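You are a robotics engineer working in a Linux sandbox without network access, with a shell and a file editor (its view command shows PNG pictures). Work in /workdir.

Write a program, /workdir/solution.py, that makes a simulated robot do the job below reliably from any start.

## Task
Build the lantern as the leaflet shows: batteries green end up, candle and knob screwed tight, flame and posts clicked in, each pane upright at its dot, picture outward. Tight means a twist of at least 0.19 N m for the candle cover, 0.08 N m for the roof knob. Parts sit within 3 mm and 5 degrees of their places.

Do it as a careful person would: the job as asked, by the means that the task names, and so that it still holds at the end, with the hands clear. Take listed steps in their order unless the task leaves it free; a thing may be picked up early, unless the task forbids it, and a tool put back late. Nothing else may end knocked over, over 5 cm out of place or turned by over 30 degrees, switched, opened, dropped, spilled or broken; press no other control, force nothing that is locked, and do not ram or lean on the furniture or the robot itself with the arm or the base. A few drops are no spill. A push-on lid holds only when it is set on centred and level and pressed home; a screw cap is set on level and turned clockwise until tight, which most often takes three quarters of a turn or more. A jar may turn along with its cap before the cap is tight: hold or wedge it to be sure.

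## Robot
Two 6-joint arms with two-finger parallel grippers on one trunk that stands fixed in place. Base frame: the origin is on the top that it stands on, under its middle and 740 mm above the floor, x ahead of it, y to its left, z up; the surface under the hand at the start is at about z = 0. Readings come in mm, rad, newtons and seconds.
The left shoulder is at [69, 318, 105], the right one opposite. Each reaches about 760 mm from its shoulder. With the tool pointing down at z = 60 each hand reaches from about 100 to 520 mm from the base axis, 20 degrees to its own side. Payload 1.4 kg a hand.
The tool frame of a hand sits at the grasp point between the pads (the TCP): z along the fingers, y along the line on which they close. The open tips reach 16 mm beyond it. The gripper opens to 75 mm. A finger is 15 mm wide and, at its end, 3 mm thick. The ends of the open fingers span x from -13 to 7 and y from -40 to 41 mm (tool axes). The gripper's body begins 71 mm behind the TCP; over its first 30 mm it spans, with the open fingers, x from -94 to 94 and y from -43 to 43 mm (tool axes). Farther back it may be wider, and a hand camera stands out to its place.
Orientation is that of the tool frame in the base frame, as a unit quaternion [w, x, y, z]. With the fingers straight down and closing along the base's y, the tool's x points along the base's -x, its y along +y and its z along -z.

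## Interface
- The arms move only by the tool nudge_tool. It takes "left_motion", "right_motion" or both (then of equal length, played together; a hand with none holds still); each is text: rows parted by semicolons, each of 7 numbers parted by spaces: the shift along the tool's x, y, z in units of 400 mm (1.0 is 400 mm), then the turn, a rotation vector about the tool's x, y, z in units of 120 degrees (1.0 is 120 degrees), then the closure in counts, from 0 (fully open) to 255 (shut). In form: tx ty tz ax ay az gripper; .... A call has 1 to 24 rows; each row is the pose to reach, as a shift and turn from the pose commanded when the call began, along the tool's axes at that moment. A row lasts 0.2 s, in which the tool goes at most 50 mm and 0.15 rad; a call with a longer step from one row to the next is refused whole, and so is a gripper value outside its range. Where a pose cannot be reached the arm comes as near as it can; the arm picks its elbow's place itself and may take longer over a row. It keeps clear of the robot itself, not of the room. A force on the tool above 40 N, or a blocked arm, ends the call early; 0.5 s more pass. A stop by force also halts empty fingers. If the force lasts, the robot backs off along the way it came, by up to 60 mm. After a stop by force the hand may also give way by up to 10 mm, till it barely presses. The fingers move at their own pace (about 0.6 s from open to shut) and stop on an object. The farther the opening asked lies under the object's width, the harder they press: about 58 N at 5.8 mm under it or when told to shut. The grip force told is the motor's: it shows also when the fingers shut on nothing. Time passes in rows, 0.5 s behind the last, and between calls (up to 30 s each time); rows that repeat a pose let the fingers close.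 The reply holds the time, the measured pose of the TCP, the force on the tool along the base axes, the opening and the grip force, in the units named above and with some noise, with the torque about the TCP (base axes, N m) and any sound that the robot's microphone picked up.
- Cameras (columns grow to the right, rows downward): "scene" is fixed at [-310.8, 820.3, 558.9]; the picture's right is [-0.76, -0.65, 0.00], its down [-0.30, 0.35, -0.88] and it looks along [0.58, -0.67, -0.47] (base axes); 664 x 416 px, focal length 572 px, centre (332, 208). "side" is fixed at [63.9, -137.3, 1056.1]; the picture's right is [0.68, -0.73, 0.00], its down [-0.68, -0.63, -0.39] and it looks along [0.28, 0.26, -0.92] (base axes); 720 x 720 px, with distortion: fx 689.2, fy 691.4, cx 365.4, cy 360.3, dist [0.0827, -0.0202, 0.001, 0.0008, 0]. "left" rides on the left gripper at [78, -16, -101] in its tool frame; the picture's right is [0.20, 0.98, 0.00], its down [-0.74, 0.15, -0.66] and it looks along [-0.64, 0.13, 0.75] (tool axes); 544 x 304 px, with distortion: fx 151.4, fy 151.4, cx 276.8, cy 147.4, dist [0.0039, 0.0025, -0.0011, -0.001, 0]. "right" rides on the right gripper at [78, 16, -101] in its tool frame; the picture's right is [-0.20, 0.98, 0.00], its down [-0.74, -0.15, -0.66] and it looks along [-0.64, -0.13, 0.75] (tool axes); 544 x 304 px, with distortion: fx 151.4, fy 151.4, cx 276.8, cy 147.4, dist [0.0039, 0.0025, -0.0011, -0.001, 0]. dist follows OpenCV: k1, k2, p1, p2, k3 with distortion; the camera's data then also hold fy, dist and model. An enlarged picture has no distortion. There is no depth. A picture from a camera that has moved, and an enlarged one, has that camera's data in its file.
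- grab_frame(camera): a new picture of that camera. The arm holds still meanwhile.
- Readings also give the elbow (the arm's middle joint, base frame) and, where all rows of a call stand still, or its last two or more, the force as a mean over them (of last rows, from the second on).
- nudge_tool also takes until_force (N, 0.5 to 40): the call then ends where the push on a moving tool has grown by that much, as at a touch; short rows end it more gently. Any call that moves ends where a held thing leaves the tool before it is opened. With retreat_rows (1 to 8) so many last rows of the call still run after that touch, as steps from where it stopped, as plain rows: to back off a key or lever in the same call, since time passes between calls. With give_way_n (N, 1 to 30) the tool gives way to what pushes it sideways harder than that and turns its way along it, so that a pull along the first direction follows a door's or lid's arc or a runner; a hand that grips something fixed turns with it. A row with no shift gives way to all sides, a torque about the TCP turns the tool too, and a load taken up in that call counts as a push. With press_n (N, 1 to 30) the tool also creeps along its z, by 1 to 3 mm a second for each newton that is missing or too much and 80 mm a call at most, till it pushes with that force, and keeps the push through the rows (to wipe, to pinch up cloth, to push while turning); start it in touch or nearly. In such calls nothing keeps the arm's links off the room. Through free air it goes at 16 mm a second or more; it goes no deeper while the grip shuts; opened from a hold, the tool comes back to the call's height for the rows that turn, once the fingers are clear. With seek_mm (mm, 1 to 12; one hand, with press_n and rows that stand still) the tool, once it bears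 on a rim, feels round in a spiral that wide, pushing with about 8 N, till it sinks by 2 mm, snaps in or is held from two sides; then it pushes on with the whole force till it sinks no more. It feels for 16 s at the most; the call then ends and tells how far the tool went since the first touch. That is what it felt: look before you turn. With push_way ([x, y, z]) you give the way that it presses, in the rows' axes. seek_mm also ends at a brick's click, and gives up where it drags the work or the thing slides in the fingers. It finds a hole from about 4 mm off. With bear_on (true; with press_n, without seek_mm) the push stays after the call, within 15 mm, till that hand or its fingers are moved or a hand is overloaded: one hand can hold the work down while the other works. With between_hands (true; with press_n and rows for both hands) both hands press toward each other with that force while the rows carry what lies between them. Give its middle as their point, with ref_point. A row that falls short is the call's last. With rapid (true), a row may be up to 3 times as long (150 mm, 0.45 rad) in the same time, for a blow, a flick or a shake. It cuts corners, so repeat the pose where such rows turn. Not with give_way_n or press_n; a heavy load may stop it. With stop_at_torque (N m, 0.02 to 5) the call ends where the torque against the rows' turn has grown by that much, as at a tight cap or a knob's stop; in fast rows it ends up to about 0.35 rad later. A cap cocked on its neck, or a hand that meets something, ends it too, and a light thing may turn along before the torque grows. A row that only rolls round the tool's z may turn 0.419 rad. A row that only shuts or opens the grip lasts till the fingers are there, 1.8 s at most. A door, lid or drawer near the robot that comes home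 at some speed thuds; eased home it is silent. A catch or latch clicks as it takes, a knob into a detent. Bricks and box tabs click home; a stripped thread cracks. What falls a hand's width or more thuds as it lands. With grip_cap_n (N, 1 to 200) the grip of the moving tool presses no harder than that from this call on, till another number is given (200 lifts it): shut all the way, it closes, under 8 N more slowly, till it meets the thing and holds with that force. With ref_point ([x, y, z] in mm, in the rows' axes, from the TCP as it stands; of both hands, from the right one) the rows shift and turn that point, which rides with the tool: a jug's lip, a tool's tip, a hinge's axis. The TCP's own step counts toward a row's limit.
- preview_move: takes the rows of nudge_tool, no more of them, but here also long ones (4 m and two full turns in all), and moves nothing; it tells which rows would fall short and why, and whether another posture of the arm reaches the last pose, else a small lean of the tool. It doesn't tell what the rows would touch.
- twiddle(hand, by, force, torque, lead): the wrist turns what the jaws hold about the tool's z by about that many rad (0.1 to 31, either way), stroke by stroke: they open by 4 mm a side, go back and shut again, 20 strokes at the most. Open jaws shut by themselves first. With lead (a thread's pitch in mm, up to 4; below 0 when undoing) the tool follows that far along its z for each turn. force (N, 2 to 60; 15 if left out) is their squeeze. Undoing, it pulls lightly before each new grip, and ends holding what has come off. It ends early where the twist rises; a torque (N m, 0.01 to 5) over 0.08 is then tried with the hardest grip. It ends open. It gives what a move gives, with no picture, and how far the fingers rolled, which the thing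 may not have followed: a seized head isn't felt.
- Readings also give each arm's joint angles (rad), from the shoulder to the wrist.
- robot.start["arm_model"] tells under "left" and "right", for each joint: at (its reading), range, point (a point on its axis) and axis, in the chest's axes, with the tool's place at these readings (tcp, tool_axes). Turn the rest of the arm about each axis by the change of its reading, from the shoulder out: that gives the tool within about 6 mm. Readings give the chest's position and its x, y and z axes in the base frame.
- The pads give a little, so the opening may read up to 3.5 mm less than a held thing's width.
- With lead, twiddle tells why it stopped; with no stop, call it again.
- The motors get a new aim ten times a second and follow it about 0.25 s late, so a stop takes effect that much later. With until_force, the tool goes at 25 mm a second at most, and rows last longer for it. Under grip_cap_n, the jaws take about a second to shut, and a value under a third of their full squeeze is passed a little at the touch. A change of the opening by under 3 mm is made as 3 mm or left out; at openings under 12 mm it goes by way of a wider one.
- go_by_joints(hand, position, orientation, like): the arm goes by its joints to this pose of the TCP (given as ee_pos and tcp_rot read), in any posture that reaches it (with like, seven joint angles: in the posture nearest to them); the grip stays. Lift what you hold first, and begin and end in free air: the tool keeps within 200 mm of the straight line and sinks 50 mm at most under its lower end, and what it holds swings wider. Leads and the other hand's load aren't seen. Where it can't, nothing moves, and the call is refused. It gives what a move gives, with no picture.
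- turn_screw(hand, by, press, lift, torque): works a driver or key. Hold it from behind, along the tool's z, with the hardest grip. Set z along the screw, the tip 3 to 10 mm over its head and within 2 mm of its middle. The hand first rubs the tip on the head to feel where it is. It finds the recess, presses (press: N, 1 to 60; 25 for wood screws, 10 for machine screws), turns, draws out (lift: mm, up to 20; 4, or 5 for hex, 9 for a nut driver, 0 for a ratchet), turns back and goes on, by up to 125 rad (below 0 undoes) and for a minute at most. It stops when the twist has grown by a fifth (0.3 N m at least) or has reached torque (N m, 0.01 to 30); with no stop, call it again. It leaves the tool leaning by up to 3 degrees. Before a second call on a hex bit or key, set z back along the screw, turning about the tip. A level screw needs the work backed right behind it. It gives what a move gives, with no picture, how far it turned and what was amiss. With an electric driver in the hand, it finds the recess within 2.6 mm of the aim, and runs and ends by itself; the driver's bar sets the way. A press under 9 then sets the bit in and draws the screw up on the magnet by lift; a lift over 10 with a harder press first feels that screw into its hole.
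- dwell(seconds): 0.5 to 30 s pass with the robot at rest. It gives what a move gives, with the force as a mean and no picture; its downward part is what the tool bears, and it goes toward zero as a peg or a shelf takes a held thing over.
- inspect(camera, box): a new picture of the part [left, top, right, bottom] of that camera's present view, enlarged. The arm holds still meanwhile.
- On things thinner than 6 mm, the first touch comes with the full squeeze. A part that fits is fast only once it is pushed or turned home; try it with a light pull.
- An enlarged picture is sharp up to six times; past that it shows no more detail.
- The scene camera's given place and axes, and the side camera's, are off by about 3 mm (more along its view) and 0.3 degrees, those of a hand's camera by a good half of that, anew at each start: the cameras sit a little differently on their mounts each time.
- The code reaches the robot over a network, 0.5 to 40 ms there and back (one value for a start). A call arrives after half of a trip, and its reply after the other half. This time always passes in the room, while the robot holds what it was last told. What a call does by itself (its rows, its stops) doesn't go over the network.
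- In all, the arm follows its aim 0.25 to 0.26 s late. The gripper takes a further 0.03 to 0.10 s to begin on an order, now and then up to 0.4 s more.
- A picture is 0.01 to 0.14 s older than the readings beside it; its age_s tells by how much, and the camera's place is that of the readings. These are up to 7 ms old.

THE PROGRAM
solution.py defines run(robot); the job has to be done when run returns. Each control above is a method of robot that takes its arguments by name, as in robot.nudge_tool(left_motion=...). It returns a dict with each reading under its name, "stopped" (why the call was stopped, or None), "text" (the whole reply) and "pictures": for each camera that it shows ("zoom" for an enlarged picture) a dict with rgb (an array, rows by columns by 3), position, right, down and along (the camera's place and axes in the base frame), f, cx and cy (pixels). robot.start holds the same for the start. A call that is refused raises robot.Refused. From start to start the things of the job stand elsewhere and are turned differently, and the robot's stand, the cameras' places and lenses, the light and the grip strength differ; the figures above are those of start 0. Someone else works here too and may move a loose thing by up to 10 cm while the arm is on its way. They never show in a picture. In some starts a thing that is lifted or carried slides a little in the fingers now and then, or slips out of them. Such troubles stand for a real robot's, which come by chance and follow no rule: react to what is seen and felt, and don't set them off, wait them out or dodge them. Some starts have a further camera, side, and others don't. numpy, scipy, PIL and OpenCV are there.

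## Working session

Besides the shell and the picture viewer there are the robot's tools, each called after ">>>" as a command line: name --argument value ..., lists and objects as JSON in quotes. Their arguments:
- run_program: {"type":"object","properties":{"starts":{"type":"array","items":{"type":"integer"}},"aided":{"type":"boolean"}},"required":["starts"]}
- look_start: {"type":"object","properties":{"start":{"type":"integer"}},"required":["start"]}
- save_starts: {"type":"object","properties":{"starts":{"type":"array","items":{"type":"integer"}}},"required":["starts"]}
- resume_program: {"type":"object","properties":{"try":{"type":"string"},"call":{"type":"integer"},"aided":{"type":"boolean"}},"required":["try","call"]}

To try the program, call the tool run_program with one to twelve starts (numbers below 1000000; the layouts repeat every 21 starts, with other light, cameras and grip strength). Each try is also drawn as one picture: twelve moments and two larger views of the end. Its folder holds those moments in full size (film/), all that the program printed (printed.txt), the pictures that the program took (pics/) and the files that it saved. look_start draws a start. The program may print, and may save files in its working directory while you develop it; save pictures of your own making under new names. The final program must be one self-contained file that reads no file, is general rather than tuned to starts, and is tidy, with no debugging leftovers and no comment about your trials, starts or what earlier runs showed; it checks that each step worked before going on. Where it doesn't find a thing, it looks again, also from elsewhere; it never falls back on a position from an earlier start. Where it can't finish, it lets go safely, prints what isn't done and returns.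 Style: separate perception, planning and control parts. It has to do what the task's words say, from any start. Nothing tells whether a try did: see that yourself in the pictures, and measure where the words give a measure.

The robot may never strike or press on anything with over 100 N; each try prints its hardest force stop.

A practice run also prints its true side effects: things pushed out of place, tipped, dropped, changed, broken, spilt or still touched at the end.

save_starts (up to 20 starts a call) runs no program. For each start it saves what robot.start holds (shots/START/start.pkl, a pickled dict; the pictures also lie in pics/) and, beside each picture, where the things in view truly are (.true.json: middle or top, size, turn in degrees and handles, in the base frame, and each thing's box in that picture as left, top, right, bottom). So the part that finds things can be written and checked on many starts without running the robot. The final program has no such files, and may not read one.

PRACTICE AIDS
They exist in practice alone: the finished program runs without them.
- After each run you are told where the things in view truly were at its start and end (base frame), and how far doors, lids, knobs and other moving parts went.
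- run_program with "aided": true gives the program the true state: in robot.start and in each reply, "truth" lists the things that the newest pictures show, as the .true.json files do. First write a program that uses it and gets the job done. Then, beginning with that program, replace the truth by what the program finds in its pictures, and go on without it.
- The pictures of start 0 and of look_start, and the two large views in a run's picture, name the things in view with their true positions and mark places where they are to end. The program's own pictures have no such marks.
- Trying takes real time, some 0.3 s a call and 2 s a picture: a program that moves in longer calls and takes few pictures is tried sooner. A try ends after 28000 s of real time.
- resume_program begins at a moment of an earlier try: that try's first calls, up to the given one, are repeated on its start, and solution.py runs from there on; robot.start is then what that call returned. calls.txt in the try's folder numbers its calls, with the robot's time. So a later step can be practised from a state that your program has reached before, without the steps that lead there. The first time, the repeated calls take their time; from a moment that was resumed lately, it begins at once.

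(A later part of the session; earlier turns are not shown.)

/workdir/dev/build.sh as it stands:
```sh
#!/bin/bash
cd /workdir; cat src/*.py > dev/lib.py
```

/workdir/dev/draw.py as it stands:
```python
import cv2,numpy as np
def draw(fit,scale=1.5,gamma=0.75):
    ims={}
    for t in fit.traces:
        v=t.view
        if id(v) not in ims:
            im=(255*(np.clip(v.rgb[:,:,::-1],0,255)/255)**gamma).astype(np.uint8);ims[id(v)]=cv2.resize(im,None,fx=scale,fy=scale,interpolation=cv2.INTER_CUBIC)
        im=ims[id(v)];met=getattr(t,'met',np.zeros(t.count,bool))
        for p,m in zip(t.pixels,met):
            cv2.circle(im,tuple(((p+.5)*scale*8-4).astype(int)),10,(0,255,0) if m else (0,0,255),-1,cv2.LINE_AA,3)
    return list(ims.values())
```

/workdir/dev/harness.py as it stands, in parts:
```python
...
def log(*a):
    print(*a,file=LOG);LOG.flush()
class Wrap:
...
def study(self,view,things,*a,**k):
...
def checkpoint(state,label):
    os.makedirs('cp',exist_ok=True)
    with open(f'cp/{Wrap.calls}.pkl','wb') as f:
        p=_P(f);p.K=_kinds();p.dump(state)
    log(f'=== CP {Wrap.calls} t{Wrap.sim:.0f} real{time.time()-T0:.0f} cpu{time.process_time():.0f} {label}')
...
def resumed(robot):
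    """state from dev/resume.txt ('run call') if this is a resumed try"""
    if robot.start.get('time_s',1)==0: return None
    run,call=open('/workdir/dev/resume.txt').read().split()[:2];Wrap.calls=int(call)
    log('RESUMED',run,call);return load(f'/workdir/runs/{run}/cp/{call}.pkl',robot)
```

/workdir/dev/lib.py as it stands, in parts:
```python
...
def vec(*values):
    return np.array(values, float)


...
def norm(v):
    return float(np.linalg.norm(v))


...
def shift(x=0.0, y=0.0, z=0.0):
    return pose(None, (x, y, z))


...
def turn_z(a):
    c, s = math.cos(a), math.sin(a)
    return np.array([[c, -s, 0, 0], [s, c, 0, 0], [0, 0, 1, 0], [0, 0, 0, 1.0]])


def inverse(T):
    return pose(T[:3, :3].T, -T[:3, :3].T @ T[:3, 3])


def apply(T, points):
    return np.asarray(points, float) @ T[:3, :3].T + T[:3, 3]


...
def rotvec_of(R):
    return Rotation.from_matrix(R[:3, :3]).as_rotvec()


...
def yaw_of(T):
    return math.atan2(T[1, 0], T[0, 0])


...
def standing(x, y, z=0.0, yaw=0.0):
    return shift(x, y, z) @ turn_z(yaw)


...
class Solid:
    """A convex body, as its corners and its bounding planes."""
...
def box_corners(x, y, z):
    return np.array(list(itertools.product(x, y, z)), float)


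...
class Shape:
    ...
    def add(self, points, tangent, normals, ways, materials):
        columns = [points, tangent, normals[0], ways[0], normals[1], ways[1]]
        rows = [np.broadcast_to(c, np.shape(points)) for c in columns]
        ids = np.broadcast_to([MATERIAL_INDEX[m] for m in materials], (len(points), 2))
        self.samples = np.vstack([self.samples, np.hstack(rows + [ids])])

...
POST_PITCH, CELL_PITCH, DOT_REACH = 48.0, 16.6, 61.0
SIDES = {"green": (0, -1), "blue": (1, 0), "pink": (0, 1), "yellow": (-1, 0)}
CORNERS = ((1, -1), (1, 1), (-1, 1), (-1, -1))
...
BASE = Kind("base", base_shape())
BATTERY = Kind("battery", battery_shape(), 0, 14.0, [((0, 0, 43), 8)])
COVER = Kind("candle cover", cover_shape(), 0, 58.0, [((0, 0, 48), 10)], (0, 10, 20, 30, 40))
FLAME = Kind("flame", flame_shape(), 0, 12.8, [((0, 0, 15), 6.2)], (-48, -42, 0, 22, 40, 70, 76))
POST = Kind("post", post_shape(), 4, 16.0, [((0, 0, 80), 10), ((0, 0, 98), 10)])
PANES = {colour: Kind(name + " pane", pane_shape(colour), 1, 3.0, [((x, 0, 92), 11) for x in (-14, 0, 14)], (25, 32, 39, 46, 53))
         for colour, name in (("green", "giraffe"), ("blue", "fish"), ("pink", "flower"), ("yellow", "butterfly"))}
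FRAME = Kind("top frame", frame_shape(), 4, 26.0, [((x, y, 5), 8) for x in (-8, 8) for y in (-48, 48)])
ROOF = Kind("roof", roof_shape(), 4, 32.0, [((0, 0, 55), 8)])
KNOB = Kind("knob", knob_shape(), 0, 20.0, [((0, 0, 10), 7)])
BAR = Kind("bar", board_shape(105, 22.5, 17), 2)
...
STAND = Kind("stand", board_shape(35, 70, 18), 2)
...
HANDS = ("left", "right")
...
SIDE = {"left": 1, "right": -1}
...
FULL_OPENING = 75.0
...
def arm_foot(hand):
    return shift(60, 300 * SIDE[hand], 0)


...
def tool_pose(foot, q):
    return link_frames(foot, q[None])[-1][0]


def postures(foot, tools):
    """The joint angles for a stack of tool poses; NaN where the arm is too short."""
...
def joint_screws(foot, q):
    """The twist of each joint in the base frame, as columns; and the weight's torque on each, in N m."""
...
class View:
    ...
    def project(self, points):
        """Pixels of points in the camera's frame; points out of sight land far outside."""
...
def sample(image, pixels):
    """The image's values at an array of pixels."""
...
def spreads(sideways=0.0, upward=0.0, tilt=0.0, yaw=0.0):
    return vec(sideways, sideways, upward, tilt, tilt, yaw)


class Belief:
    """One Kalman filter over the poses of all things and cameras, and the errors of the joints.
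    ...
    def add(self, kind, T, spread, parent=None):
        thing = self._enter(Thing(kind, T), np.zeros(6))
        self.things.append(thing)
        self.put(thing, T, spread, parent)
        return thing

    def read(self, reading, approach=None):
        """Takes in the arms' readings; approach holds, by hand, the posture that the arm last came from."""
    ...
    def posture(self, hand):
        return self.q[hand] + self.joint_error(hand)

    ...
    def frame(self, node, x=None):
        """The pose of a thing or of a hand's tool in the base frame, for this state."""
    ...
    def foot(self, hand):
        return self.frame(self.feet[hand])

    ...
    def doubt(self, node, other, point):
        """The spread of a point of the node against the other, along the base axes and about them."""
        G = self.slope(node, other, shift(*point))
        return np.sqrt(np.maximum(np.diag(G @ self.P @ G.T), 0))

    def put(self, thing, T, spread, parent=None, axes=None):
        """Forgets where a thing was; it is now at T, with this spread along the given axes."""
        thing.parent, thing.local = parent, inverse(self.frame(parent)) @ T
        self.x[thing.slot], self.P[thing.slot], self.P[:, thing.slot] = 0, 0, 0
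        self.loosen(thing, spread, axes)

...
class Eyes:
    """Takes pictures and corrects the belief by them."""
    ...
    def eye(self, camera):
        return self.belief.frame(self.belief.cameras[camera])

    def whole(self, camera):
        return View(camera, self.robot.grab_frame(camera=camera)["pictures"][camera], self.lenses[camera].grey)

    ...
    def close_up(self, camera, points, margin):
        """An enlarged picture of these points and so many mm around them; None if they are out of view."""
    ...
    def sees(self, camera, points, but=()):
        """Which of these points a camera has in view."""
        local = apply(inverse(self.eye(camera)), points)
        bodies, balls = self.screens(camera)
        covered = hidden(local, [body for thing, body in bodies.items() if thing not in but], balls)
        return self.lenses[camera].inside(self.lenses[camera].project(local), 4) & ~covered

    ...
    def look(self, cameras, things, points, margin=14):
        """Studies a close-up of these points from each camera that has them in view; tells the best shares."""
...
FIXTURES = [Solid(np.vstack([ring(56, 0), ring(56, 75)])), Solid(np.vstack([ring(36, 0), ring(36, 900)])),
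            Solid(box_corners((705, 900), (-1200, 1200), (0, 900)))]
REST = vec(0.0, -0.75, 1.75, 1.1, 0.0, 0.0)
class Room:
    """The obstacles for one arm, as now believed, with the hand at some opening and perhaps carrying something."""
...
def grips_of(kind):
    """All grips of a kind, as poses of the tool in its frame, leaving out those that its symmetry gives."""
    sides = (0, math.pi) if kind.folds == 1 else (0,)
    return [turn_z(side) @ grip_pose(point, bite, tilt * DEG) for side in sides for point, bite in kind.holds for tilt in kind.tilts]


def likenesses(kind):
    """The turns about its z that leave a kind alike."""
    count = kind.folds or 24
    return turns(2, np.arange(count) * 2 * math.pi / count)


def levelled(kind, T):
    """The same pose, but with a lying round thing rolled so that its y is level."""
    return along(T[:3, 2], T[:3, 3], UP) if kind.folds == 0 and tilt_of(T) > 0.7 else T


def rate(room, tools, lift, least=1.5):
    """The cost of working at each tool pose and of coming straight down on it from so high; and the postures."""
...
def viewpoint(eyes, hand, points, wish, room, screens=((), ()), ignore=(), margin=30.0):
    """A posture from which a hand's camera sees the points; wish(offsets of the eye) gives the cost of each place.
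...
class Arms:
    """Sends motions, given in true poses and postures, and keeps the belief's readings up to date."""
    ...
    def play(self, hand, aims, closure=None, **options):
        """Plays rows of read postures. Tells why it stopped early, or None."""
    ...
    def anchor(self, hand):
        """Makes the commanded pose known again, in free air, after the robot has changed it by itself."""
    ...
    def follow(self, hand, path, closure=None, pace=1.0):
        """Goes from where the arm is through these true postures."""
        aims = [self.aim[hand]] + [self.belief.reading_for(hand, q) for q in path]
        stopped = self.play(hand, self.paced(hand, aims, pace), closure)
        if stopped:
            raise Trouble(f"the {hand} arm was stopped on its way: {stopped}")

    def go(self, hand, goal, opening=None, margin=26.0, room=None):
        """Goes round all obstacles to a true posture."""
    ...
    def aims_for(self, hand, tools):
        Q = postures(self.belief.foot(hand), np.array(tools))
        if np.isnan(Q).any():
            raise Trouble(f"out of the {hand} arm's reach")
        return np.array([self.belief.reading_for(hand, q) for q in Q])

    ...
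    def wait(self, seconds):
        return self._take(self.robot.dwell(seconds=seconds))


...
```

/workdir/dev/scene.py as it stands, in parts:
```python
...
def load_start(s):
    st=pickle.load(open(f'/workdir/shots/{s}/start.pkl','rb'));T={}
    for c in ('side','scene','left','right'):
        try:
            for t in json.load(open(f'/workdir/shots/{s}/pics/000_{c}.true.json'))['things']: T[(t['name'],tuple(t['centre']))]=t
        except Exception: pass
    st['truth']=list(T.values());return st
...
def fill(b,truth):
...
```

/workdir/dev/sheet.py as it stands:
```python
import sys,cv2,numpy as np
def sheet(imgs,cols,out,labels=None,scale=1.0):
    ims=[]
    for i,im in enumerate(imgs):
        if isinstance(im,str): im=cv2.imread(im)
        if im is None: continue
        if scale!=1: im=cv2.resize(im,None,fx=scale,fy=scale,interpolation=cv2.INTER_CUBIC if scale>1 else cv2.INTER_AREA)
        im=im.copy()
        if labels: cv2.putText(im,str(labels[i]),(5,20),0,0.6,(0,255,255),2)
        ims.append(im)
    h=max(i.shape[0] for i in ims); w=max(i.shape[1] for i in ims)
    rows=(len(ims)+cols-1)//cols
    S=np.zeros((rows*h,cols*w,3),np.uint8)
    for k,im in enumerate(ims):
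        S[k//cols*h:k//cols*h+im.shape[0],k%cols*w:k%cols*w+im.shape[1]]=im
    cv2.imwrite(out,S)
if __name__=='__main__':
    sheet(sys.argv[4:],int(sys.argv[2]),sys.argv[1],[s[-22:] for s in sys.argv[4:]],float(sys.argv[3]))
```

```bash
cd /workdir && cat >> src/i_plan.py <<'E'


class Seat:
    """Where a part belongs: its pose on a parent, and how far above that pose it comes free."""

    def __init__(self, parent, local, depth):
        self.parent, self.local, self.depth = parent, local, depth


def open_for(kind):
    return min(kind.width + 18, FULL_OPENING)


def release_for(kind):
    return min(kind.width + 9, FULL_OPENING)


def lift_for(thing):
    """How far a thing is lifted straight up from where it stands."""
    return 45.0


def pick_costs(belief, hand, thing):
    """For each grip of a thing: the least cost of taking it so, and that grip as the thing now stands."""
    T = belief.frame(thing)
    level, ways = levelled(thing.kind, T), likenesses(thing.kind)
    tools = level @ (ways if level is T else ways[::len(ways) // 2])[:, None] @ np.array(grips_of(thing.kind))
    room = Room(belief, hand, open_for(thing.kind), other=REST)
    cost = rate(room, tools, lift_for(thing))[0].reshape(tools.shape[:2])
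    return cost.min(0), inverse(T) @ tools[cost.argmin(0), np.arange(cost.shape[1])]


def place_costs(room, kind, grips, place, depth):
    """For each grip: the least cost of setting the thing down at a place, and the place as best turned."""
    places = place @ likenesses(kind)
    cost = rate(room, places[:, None] @ np.array(grips), depth + 16)[0].reshape(len(places), -1)
    return cost.min(0), places[cost.argmin(0)]


def plan_transfer(belief, thing, place, depth):
    """The best way to bring a thing to a place in one grip: cost, hand and grip."""
    kind, plans = thing.kind, []
    for hand in HANDS:
        cost, grips = pick_costs(belief, hand, thing)
        if np.isfinite(cost).any():
            room = Room(belief, hand, release_for(kind), ignore=[thing], other=REST)
            cost = cost + place_costs(room, kind, grips_of(kind), place, depth)[0]
        plans.append((cost.min(), hand, grips[cost.argmin()]))
    return min(plans, key=lambda plan: plan[0])
E
dev/build.sh; cat > dev/t5.py <<'E'
from scene import *
import lib,time
lib.FIXTURES.append(Solid(np.vstack([box_corners((560,900),(-900,900),(0,)),box_corners((660,900),(-900,900),(330,))])))
def tiltof(g): return round(math.degrees(math.acos(np.clip(-g[2,2],-1,1))))
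for s in range(21):
    st=load_start(s);b=Belief(st);th=fill(b,st['truth']);base=th[BASE][0];B=b.frame(base);out=[];t0=time.time()
    if FRAME in th: F=b.frame(th[FRAME][0]);b.add(STAND,standing(F[0,3],F[1,3],0,yaw_of(F)),spreads())
    def do(t,local,depth):
        c,h,g=plan_transfer(b,t,B@local,depth);out.append(f'{t.kind.name[:4]}:{h[0]}{tiltof(g)}/{c:.1f}');b.put(t,B@local,spreads(),base)
    for t,x in zip(th.get(BATTERY,[]),(0,-1,1)): do(t,shift(x*CELL_PITCH,0,24),14)
    for t in th.get(COVER,[]): do(t,shift(0,0,24),52)
    for t in th.get(FLAME,[]): do(t,shift(0,0,79),7)
    for t,(x,y) in zip(th[POST],CORNERS): do(t,shift(48*x,48*y,24),12)
    for k,c in enumerate(SIDES):
        for t in th.get(PANES[c],[]): do(t,turn_z(k*math.pi/2)@shift(0,-48,24),110)
    for t in th.get(FRAME,[]): do(t,shift(0,0,134),7)
    for t in th.get(ROOF,[]): do(t,shift(0,0,136.6),6)
    print(s,' '.join(out),'%.0fs'%(time.time()-t0))
E
cd dev; python3 t5.py
```

```text
0 batt:r42/0.1 batt:l0/0.6 batt:l0/0.3 cand:l10/0.1 flam:l76/5.9 post:l32/0.3 post:l22/0.2 post:l22/0.1 post:l12/0.1 gira:l25/inf fish:l25/inf flow:l25/inf butt:l25/2.4 top :l0/inf roof:l32/0.6 0s
1 batt:l0/0.1 batt:l42/0.4 batt:l12/0.6 cand:r40/0.2 flam:l76/7.7 post:l32/0.1 post:l32/0.1 post:l32/0.1 post:l22/0.1 gira:l25/inf fish:l25/inf flow:l39/0.2 butt:l25/inf top :l0/inf roof:l32/0.6 0s
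2 batt:l32/0.1 batt:l0/0.5 batt:l22/1.0 cand:l10/0.1 flam:r76/5.3 post:l32/0.1 post:l22/0.1 post:l22/0.1 post:l22/0.1 gira:l25/inf fish:l32/0.4 flow:l25/inf butt:l25/inf top :l0/inf roof:l32/0.5 0s
3 batt:r42/0.1 batt:l0/0.2 batt:l42/0.3 cand:l10/0.1 flam:l48/inf post:l32/0.4 post:l32/0.2 post:l22/0.1 post:l22/0.1 gira:l25/inf fish:l25/inf flow:l25/inf butt:l25/inf top :l0/inf roof:l32/0.5 0s
4 batt:r12/0.1 batt:r12/0.5 batt:r42/0.7 cand:r10/0.1 flam:r76/5.4 post:l32/0.1 post:l42/0.2 post:l22/0.1 post:l22/0.1 gira:l32/0.5 fish:l25/inf flow:l25/inf butt:l25/inf top :l0/inf roof:r32/0.9 0s
5 batt:r42/0.1 batt:l0/0.5 batt:r42/0.3 cand:l10/0.1 flam:l76/5.5 post:l32/0.2 post:l32/0.2 post:l22/0.1 post:l22/0.1 gira:l25/inf fish:l25/inf flow:l25/inf butt:l25/1.2 top :l0/inf roof:l32/0.5 0s
6 batt:r42/0.1 batt:l0/0.4 batt:r42/0.3 cand:r40/0.1 flam:r76/5.4 post:l22/0.1 post:l22/0.1 post:l22/0.1 post:l22/0.1 gira:l25/inf fish:l25/inf flow:l25/inf butt:l39/0.6 top :l0/inf roof:l42/0.8 0s
7 batt:r42/0.1 batt:l22/1.0 batt:r42/0.3 cand:r40/0.1 flam:r76/5.3 post:l32/0.2 post:l22/0.1 post:l22/0.1 post:l22/0.1 gira:l25/inf fish:l25/inf flow:l25/inf butt:l25/1.1 top :l0/inf roof:l32/0.6 0s
8 batt:r12/0.1 batt:r22/0.9 batt:r0/0.2 cand:r10/0.1 flam:l48/inf post:l42/0.3 post:l32/0.1 post:l32/0.1 post:r42/1.0 gira:l25/inf fish:l25/inf flow:r39/0.1 butt:l25/inf top :l0/inf roof:r22/2.4 0s
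9 batt:r0/0.1 batt:r42/0.5 batt:r0/0.2 cand:r10/0.1 flam:l48/inf post:l42/0.3 post:l32/0.1 post:l32/0.1 post:l42/0.3 gira:l25/inf fish:l25/inf flow:r46/0.8 butt:l39/0.2 top :l0/inf roof:r42/1.1 0s
10 batt:r0/1.5 batt:r12/0.6 batt:r42/0.3 cand:r10/0.1 flam:l48/inf post:l22/0.1 post:l22/0.1 post:l22/0.1 post:l22/0.1 gira:r46/0.3 fish:l25/inf flow:l25/inf butt:l25/inf top :l0/inf roof:r22/0.4 0s
11 batt:r42/0.1 batt:r42/0.3 batt:l42/0.5 cand:r40/0.1 flam:l48/inf post:l22/0.1 post:l22/0.1 post:l22/0.1 post:l22/0.1 gira:l25/inf fish:l32/0.5 flow:l25/inf butt:l32/1.8 top :l0/inf roof:l32/0.6 0s
12 batt:l42/0.1 batt:l12/0.5 batt:l42/0.5 cand:l10/0.1 flam:l48/inf post:l22/0.2 post:l22/0.1 post:l22/0.2 post:l12/0.1 gira:l25/inf fish:l25/inf flow:l25/inf butt:l25/inf top :l0/inf roof:r42/0.6 0s
13 batt:r42/1.7 batt:l0/0.6 batt:l0/0.3 cand:l10/0.1 flam:l48/inf post:l22/0.2 post:l22/0.1 post:l22/0.1 post:l22/0.1 gira:l25/inf fish:l25/inf flow:l25/inf butt:l32/2.5 top :l0/inf roof:l42/0.6 0s
14 batt:l12/0.1 batt:r42/1.5 batt:l0/0.3 cand:l10/0.1 flam:l48/inf post:l22/0.1 post:l22/0.2 post:l22/0.1 post:l22/0.2 gira:l25/inf fish:l25/inf flow:l46/1.6 butt:l39/2.2 top :l0/inf roof:r42/0.6 0s
15 batt:l42/0.1 batt:l0/inf batt:r42/0.5 cand:r10/0.1 flam:r76/6.0 post:l22/0.1 post:l32/0.1 post:l22/0.1 post:l22/0.1 gira:r39/0.3 fish:l25/inf flow:l25/inf butt:l25/inf top :l0/inf roof:r32/0.6 0s
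16 batt:r42/0.1 batt:l0/0.5 batt:l0/0.3 cand:l10/0.1 flam:l48/inf post:l32/0.3 post:l32/0.2 post:l32/0.1 post:l22/0.1 gira:l25/inf fish:l25/inf flow:l25/inf butt:l25/1.1 top :l0/inf roof:l32/0.6 0s
17 batt:r42/0.1 batt:r12/0.5 batt:r42/0.4 cand:r10/0.1 flam:r76/5.7 post:l32/0.1 post:l0/inf post:r42/0.2 post:r32/0.1 gira:r25/2.4 fish:l53/2.1 flow:l25/inf butt:l25/inf top :l0/inf roof:r32/0.5 0s
18 batt:l0/0.1 batt:l0/0.5 batt:r32/1.2 cand:r40/0.1 flam:l76/6.0 post:l32/0.2 post:l22/0.1 post:l22/0.4 post:l22/0.1 gira:l25/inf fish:l32/1.7 flow:l25/inf butt:l32/0.9 top :l0/inf roof:r42/0.6 0s
19 batt:r42/0.1 batt:l32/0.7 batt:r42/0.3 cand:r10/0.1 flam:r0/1.5 post:l22/0.1 post:l22/0.1 post:l22/0.1 post:l22/0.1 gira:l32/0.5 fish:l25/inf flow:l32/1.9 butt:l25/inf top :l0/inf roof:r32/0.5 0s
20 batt:l0/0.1 batt:l0/0.5 batt:r42/0.3 cand:l40/0.1 flam:l48/inf post:l22/0.1 post:l22/0.1 post:l22/0.1 post:l22/0.1 gira:l25/inf fish:l25/inf flow:l25/inf butt:l25/inf top :l0/inf roof:l32/0.6 0s
```

```bash
cd /workdir && cat > solution.py <<'E'
import sys;sys.path.insert(0,'/workdir/dev')
from lib import *
import lib,harness,scene
from harness import log,checkpoint
class S: pass
lib.FIXTURES.append(Solid(np.vstack([box_corners((550,900),(-900,900),(0,)),box_corners((640,900),(-900,900),(330,))])))
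def setup(robot):
    b=Belief(robot.start);eyes=Eyes(robot,b);arms=Arms(robot,b)
    for h in HANDS:
        arms.anchor(h);q=b.posture(h);arms.follow(h,[q-vec(0,.5,0,0,0,0),REST])
    T={}
    for c in('scene','side'):
        v=eyes.whole(c);T.update({(t['name'],tuple(t['centre'])):t for t in robot.truth})
    th=scene.fill(b,T.values())
    th[KNOB]=[b.add(KNOB,standing(320,-143),spreads(3,.1,.002,.01))];th[BAR]=[b.add(BAR,standing(263,-88,0,-1.585),spreads(3,.1,.002,.02))]
    def grey(name):
        lens=eyes.lenses[name];v=eyes.whole(name);g=np.array([[x,y,0.] for x in range(60,540,10) for y in range(-400,400,10)]);px=v.project(apply(inverse(eyes.eye(name)),g))[eyes.sees(name,g)]
        lens.grey=np.log(np.median(sample(v.rgb,px),0)+8);log(name,np.exp(lens.grey)-8,len(px))
    grey('scene');grey('side');done=set()
    base=th[BASE][0];big=[base]+th[ROOF]+th[FRAME]+th[COVER]
    for c in('scene','side'):
        for t in big: eyes.look([c],[t],apply(b.frame(t),t.kind.corners))
    def visit(h,t,things,az,el,d):
        P=apply(b.frame(t),t.kind.middle);want=d*vec(math.cos(az)*math.cos(el),math.sin(az)*math.cos(el),math.sin(el))
        q=viewpoint(eyes,h,[P],lambda o:(np.linalg.norm(o-want,axis=1)/60)**2,Room(b,h),ignore=[t],margin=45)
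        arms.go(h,q,margin=45)
        if h not in done: grey(h);done.add(h)
        for u in things: eyes.look([h],[u],apply(b.frame(u),u.kind.corners),margin=12+3*b.doubt(u,b.cameras[h],P)[:3].max())
    for h in HANDS:
        s=SIDE[h]
        for k,(az,el,d) in enumerate(((2.2*s,1.0,330),(1.2*s,1.1,300),(2*s,.7,300))):
            visit(h,base,[base],az,el,d)
            F=b.frame(h)
            if k<2: eyes.study(eyes.close_up(h,apply(F,box_corners((-20,7),(-55,55),(-30,16))),5),b.fingers[h].values())
        if h=='right':
            for az,el,d in((-2.2,.9,200),(3.1,.5,200),(-1.3,.4,180)): visit(h,th[KNOB][0],th[KNOB],az,el,d)
            for az,el,d in((-2.2,.5,200),(3.1,.4,200)): visit(h,th[FRAME][0],th[FRAME],az,el,d)
        arms.go(h,REST)
    return b,eyes,arms,th
def ease(arms,hand,goal,tries=4,rise=7,band=.02):
    b=arms.belief;lead=np.zeros(6)
    for k in range(tries):
        G=goal()
        wanted,above=arms.aims_for(hand,[G,shift(0,0,rise)@G])
        way=np.where(above>=wanted,1,-1);before=way*np.maximum(np.abs(above-wanted),band)
        arms.play(hand,[wanted+lead+before*s for s in(1,1,.5,.15,0)])
        miss=arms.aims_for(hand,[G])[0]-b.q[hand];lead+=miss
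        log('   ease miss q',miss*1e3,'lead',lead*1e3,'tcp',b.frame(hand)[:3,3]-G[:3,3],'rot',np.degrees(rotvec_of(b.frame(hand)@inverse(G))))
def run(robot):
    robot=harness.Wrap(robot);harness.SAVE['views']=True
    st=harness.resumed(robot)
    if st is None:
        st=setup(robot);checkpoint(st,'setup')
    b,eyes,arms,th=st;base=th[BASE][0]
    t=th[BATTERY][1]
    c,h,g=plan_transfer(b,t,b.frame(base)@shift(0,0,24),14)
    tool=lambda z:shift(0,0,z)@b.frame(t)@g
    arms.go(h,postures(b.foot(h),tool(45))[0],open_for(t.kind))
    eyes.look([h],[t],apply(b.frame(t),t.kind.corners))
    ease(arms,h,lambda:tool(25),5)
    eyes.look([h],[t],apply(b.frame(t),t.kind.corners))
    ease(arms,h,lambda:tool(25)@shift(1,1,0),4,band=.03)
    arms.wait(3);log(b.frame(h)[:3,3]-(tool(25)@shift(1,1,0))[:3,3])
    for z in(20,15,10,5,0):
        arms.play(h,arms.aims_for(h,[tool(z)])+arms.aim[h]-b.q[h]);log(z,b.frame(h)[:3,3]-tool(z)[:3,3])
    print('done',harness.Wrap.sim)
E
```

```text
(no output)
```

>>> run_program --starts '[0]' --aided true

```text
start 0: the program ran to its end; ended at 80 s after 63 calls; force stops 0; side effects: none; picture: runs/011_start0/film.png
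truly, at the start (base frame, mm): lantern base middle [221.0, 150.0, 19.0], turned -102.0 degrees; battery middle [282.0, -222.0, 25.0], turned -90.0 degrees; battery middle [339.0, 188.0, 25.0], turned -105.0 degrees; battery middle [167.0, 41.0, 25.0], turned -52.0 degrees; giraffe pane middle [173.0, 376.0, 60.0], turned -118.0 degrees; fish pane middle [304.0, 443.0, 60.0], turned -118.0 degrees; flower pane middle [234.0, 480.0, 60.0], turned -118.0 degrees; butterfly pane middle [248.0, 337.0, 60.0], turned -118.0 degrees; top frame middle [469.0, -102.0, 22.0], turned -74.0 degrees; lantern roof middle [475.0, 148.0, 35.0], turned -83.0 degrees; candle cover middle [103.0, -57.0, 31.0], turned -174.0 degrees; flame tip middle [330.0, -76.0, 6.0], turned 18.0 degrees; lantern post middle [463.0, 445.0, 71.0], turned -114.0 degrees; lantern post middle [443.0, 397.0, 71.0], turned -114.0 degrees; lantern post middle [422.0, 350.0, 71.0], turned -114.0 degrees; lantern post middle [401.0, 302.0, 71.0], turned -114.0 degrees
truly, at the end (base frame, mm): lantern base middle [221.0, 150.0, 19.0], turned -102.0 degrees; battery middle [282.0, -222.0, 25.0], turned -90.0 degrees; battery middle [339.0, 188.0, 25.0], turned -105.0 degrees; battery middle [167.0, 41.0, 25.0], turned -52.0 degrees; giraffe pane middle [173.0, 376.0, 60.0], turned -118.0 degrees; fish pane middle [304.0, 443.0, 60.0], turned -118.0 degrees; flower pane middle [234.0, 480.0, 60.0], turned -118.0 degrees; butterfly pane middle [248.0, 337.0, 60.0], turned -118.0 degrees; top frame middle [469.0, -102.0, 22.0], turned -74.0 degrees; lantern roof middle [475.0, 148.0, 35.0], turned -83.0 degrees; candle cover middle [103.0, -57.0, 31.0], turned -174.0 degrees; flame tip middle [330.0,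 -76.0, 6.0], turned 18.0 degrees; lantern post middle [463.0, 445.0, 71.0], turned -114.0 degrees; lantern post middle [443.0, 397.0, 71.0], turned -114.0 degrees; lantern post middle [422.0, 350.0, 71.0], turned -114.0 degrees; lantern post middle [401.0, 302.0, 71.0], turned -114.0 degrees
done 79.8
```

```bash
cd /workdir && sed -n '/=== CP/,$p' runs/011_start0/log.txt | cut -c1-260; grep "  v0" runs/011_start0/log.txt | cut -c1-100 | head -40; python3 dev/sheet.py view/a.png 3 1.0 $(grep "  v0.*\(knob\|frame\)" runs/011_start0/log.txt | grep right | sed 's/ *v\([0-9]*\)_.*/\1/' | while read n; do printf "runs/011_start0/pics/%03d_zoom.png " $((10#$n)); done)
```

```text
=== CP 45 t54 real39 cpu3 setup
  c46 t58.5 nudge_tool right rows19  pos [336.1, 185.3, 98.8] F [-2.6, -5.6, -0.3] M [-0.04, 0.0, 0.02] w 31.7 0.0  
  v0047_023 right f519 battery:0.93 n [60] chi 0.2
  c48 t60.1 nudge_tool right rows5  pos [335.3, 188.4, 82.2] F [0.4, 0.1, 1.0] M [-0.02, -0.01, -0.02] w 31.7 0.0  
   ease miss q [-5.18 10.27 -6.53  5.64 -7.49 -4.24] lead [-5.18 10.27 -6.53  5.64 -7.49 -4.24] tcp [-1.66  0.79  3.74] rot [ 0.4  -0.39 -0.17]
  c49 t61.7 nudge_tool right rows5  pos [337.2, 187.7, 78.8] F [-0.8, -1.3, 0.7] M [0.01, 0.02, -0.01] w 31.7 0.0  
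   ease miss q [ 0.83 -0.72  2.5   0.65  2.52  0.74] lead [-4.35  9.55 -4.03  6.29 -4.97 -3.5 ] tcp [0.42 0.59 0.64] rot [0.16 0.   0.08]
  c50 t63.2 nudge_tool right rows5  pos [337.6, 186.5, 77.3] F [-0.3, 1.9, 0.9] M [-0.07, 0.04, -0.05] w 31.7 0.1  
   ease miss q [ 1.85 -0.71 -3.48  1.66 -0.47 -2.28] lead [-2.5   8.84 -7.51  7.95 -5.44 -5.79] tcp [ 0.62 -0.95 -1.48] rot [-0.09  0.13 -0.22]
  c51 t64.8 nudge_tool right rows5  pos [336.4, 187.4, 80.7] F [-0.6, -0.7, -0.4] M [0.02, -0.02, -0.05] w 31.7 0.1  
   ease miss q [-1.13  1.3   7.54 -8.33  1.54 -0.3 ] lead [-3.63 10.14  0.02 -0.39 -3.9  -6.08] tcp [-0.71  0.55  2.47] rot [0.06 0.05 0.11]
  c52 t66.3 nudge_tool right rows5  pos [337.9, 187.4, 77.9] F [-0.7, -0.2, 1.0] M [-0.04, 0.02, -0.01] w 31.7 0.0  
   ease miss q [ 1.89 -5.69  9.55 -5.33  2.55  2.69] lead [-1.74  4.45  9.57 -5.72 -1.35 -3.4 ] tcp [ 1.16  0.53 -0.12] rot [-0.07  0.05  0.1 ]
  v0053_024 right f509 battery:0.92 n [61] chi 0.3
  c54 t67.9 nudge_tool right rows5  pos [334.7, 188.2, 82.2] F [-1.6, -3.1, 1.6] M [-0.04, 0.05, -0.03] w 31.7 0.0  
   ease miss q [-2.66  9.06 -8.03  9.04 -3.29 -4.69] lead [-2.66  9.06 -8.03  9.04 -3.29 -4.69] tcp [-0.91  0.71  2.94] rot [ 0.52 -0.24 -0.17]
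  c55 t69.4 nudge_tool right rows5  pos [335.8, 186.2, 78.6] F [-0.9, -1.2, 0.7] M [-0.01, 0.01, -0.05] w 31.7 0.1  
   ease miss q [ 1.34 -1.94  6.05 -9.94 -3.28  1.31] lead [-1.32  7.12 -1.99 -0.91 -6.57 -3.38] tcp [ 0.85 -1.23 -0.02] rot [-0.38 -0.   -0.14]
  c56 t71.0 nudge_tool right rows5  pos [335.5, 188.2, 79.3] F [0.9, 3.0, 2.3] M [-0.06, 0.01, -0.07] w 31.7 0.1  
   ease miss q [-0.67  2.95 -3.92  7.06  0.72 -0.71] lead [-1.99 10.07 -5.9   6.15 -5.85 -4.09] tcp [-0.16  0.78  1.  ] rot [ 0.33 -0.12  0.04]
  c57 t72.5 nudge_tool right rows5  pos [335.2, 187.2, 76.7] F [-1.6, -2.3, -0.3] M [0.01, -0.05, 0.01] w 31.7 0.2  
   ease miss q [ 1.33 -1.91 -0.86 -1.92  2.74 -0.72] lead [-0.66  8.16 -6.77  4.23 -3.11 -4.8 ] tcp [-0.1  -0.71 -1.59] rot [-0.16  0.25 -0.  ]
  c58 t76.0 dwell right rows1 {'seconds': 3} pos [335.2, 187.2, 76.9] F [0.4, -1.4, -0.2] M [0.01, -0.02, -0.02] w 31.7 0.1  
[-0.1  -0.71 -1.59]
  c59 t76.9 nudge_tool right rows1  pos [336.6, 188.6, 74.4] F [2.1, 6.3, 0.9] M [-0.08, 0.06, -0.06] w 31.7 0.0  
20 [-0.1   0.33 -0.42]
  c60 t77.6 nudge_tool right rows1  pos [336.2, 187.7, 69.0] F [0.8, 0.6, 0.5] M [-0.04, 0.01, 0.01] w 31.7 0.0  
15 [-0.63  0.21  0.11]
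  c61 t78.4 nudge_tool right rows1  pos [337.6, 187.3, 63.6] F [0.4, -0.2, 3.1] M [-0.06, 0.06, 0.04] w 31.7 0.1  
10 [ 0.53 -0.64 -0.96]
  c62 t79.1 nudge_tool right rows1  pos [336.0, 187.9, 62.1] F [0.7, 0.3, 1.9] M [-0.08, 0.04, 0.09] w 31.7 0.0  
5 [-0.56 -0.31  1.95]
  c63 t79.8 nudge_tool right rows1  pos [338.1, 187.9, 54.8] F [-1.5, -1.3, 1.1] M [-0.06, 0.01, 0.0] w 31.7 0.0  
0 [1.27 0.14 1.08]
  v0009_001 scene f2529 base:0.96 n [137] chi 0.6
  v0010_002 scene f2702 roof:0.76 n [78] chi 9.1
  v0011_003 scene f3445 top frame:0.97 n [135] chi 1.7
  v0012_004 side f3431 base:0.93 n [246] chi 1.7
  v0013_005 side f3606 roof:0.72 n [96] chi 4.0
  v0014_006 side f4133 top frame:0.96 n [136] chi 1.0
  v0015_007 side f4161 candle cover:1.00 n [62] chi 0.4
  v0018_008 left f228 base:0.98 n [203] chi 2.6
  v0019_009 left f461 finger:1.00 finger:1.00 n [26, 28] chi 1.0
  v0021_010 left f277 base:0.99 n [207] chi 1.2
  v0022_011 left f453 finger:0.96 finger:1.00 n [26, 28] chi 0.1
  v0024_012 left f306 base:0.96 n [244] chi 1.1
  v0028_013 right f195 base:0.97 n [242] chi 0.6
  v0029_014 right f469 finger:0.97 finger:1.00 n [29, 27] chi 2.4
  v0031_015 right f431 base:0.94 n [213] chi 1.5
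  v0032_016 right f482 finger:1.00 finger:1.00 n [28, 26] chi 0.1
  v0034_017 right f340 base:0.96 n [204] chi 0.7
  v0036_018 right f452 knob:0.36 n [45] chi 0.5
  v0038_019 right f530 knob:0.42 n [45] chi 0.1
  v0040_020 right f688 knob:0.51 n [45] chi 2.2
  v0042_021 right f217 top frame:0.98 n [136] chi 1.6
  v0044_022 right f239 top frame:0.96 n [108] chi 0.2
  v0047_023 right f519 battery:0.93 n [60] chi 0.2
  v0053_024 right f509 battery:0.92 n [61] chi 0.3[ WARN:0@0.018] global loadsave.cpp:275 findDecoder imread_('runs/011_start0/pics/040_zoom.png'): can't open/read file: check file path/integrity
[ WARN:0@0.018] global loadsave.cpp:275 findDecoder imread_('runs/011_start0/pics/042_zoom.png'): can't open/read file: check file path/integrity
[ WARN:0@0.018] global loadsave.cpp:275 findDecoder imread_('runs/011_start0/pics/044_zoom.png'): can't open/read file: check file path/integrity
```

View /workdir/view/a.png

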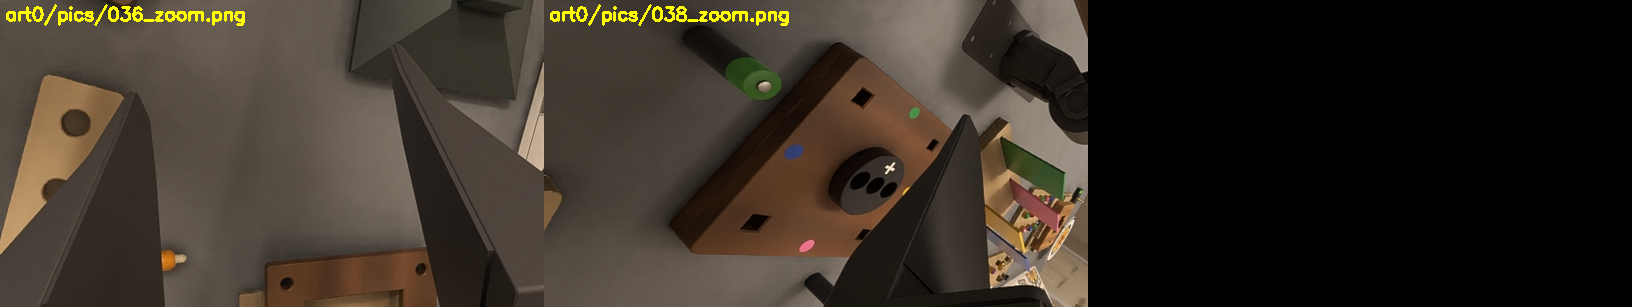

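```bash
cd /workdir && python3 dev/sheet.py view/a.png 3 0.77 runs/011_start0/dbg/00{36,38,40,42,44,47}*.jpg; python3 - <<'E'
s=open('/workdir/solution.py').read()
i=s.index("    ease(arms,h,lambda:tool(25),5)")
s=s[:i]+'''    def show(tag):
        r=arms.reply;T=tool_pose(arm_foot(h),b.q[h]);S=joint_screws(arm_foot(h),b.q[h])[0];F=np.array(r.get(h+'_mean force') or r[h+'_force']);M=np.array(r[h+'_ft_torque'])
        tau=S[:3].T@F/1e3+S[3:].T@(M+np.cross(T[:3,3]/1e3,F))
        print(tag,'cmd-q',(arms.aim[h]-b.q[h])*1e3,'dq',(b.q[h]-show.q)*1e3,'tau',tau,'err',T[:3,3]-tool_pose(arm_foot(h),arms.aim[h])[:3,3],file=open('exp.txt','a'));show.q=b.q[h].copy()
    show.q=b.q[h].copy();show('0')
    def step(d,n=1,**k):
        T=tool_pose(arm_foot(h),arms.aim[h]);arms.play(h,postures(arm_foot(h),np.array([shift(*(vec(*d)*(i+1)/n))@T for i in range(n)])),**k);show(str((d,n)))
    for i in range(3): step((0,0,0))
    for i in range(2): step((0,0,0),10)
    for i in range(8): step((0,0,-1))
    for i in range(2): step((0,0,0),10)
    for i in range(8): step((1,0,0))
    for i in range(3): step((0,0,8),8);step((0,0,-8),8)
    for i in range(3): step((0,0,8),1);step((0,0,-8),1)
    for i in range(3): step((0,0,8),2);step((0,0,-8),24)
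    for i in range(2): step((0,0,8),4,until_force=30);step((0,0,-8),4,until_force=30)
'''
open('/workdir/solution.py','w').write(s)
E
echo "011_start0 45" > dev/resume.txt
```

```text
(no output)
```

>>> resume_program --try "011_start0" --call 45

```text
start 0: the program ran to its end; ended at 124 s after 47 calls; force stops 0; side effects: none; picture: runs/012_start0/film.png
truly, at the start (base frame, mm): lantern base middle [221.0, 150.0, 19.0], turned -102.0 degrees; battery middle [282.0, -222.0, 25.0], turned -90.0 degrees; battery middle [339.0, 188.0, 25.0], turned -105.0 degrees; battery middle [167.0, 41.0, 25.0], turned -52.0 degrees; giraffe pane middle [173.0, 376.0, 60.0], turned -118.0 degrees; fish pane middle [304.0, 443.0, 60.0], turned -118.0 degrees; flower pane middle [234.0, 480.0, 60.0], turned -118.0 degrees; butterfly pane middle [248.0, 337.0, 60.0], turned -118.0 degrees; top frame middle [469.0, -102.0, 22.0], turned -74.0 degrees; lantern roof middle [475.0, 148.0, 35.0], turned -83.0 degrees; candle cover middle [103.0, -57.0, 31.0], turned -174.0 degrees; flame tip middle [330.0, -76.0, 6.0], turned 18.0 degrees; lantern post middle [463.0, 445.0, 71.0], turned -114.0 degrees; lantern post middle [443.0, 397.0, 71.0], turned -114.0 degrees; lantern post middle [422.0, 350.0, 71.0], turned -114.0 degrees; lantern post middle [401.0, 302.0, 71.0], turned -114.0 degrees
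truly, at the end (base frame, mm): lantern base middle [221.0, 150.0, 19.0], turned -102.0 degrees; battery middle [282.0, -222.0, 25.0], turned -90.0 degrees; battery middle [339.0, 188.0, 25.0], turned -105.0 degrees; battery middle [167.0, 41.0, 25.0], turned -52.0 degrees; giraffe pane middle [173.0, 376.0, 60.0], turned -118.0 degrees; fish pane middle [304.0, 443.0, 60.0], turned -118.0 degrees; flower pane middle [234.0, 480.0, 60.0], turned -118.0 degrees; butterfly pane middle [248.0, 337.0, 60.0], turned -118.0 degrees; top frame middle [469.0, -102.0, 22.0], turned -74.0 degrees; lantern roof middle [475.0, 148.0, 35.0], turned -83.0 degrees; candle cover middle [103.0, -57.0, 31.0], turned -174.0 degrees; flame tip middle [330.0, -76.0, 6.0], turned 18.0 degrees; lantern post middle [463.0, 445.0, 71.0], turned -114.0 degrees; lantern post middle [443.0, 397.0, 71.0], turned -114.0 degrees; lantern post middle [422.0, 350.0, 71.0], turned -114.0 degrees; lantern post middle [401.0, 302.0, 71.0], turned -114.0 degrees
```

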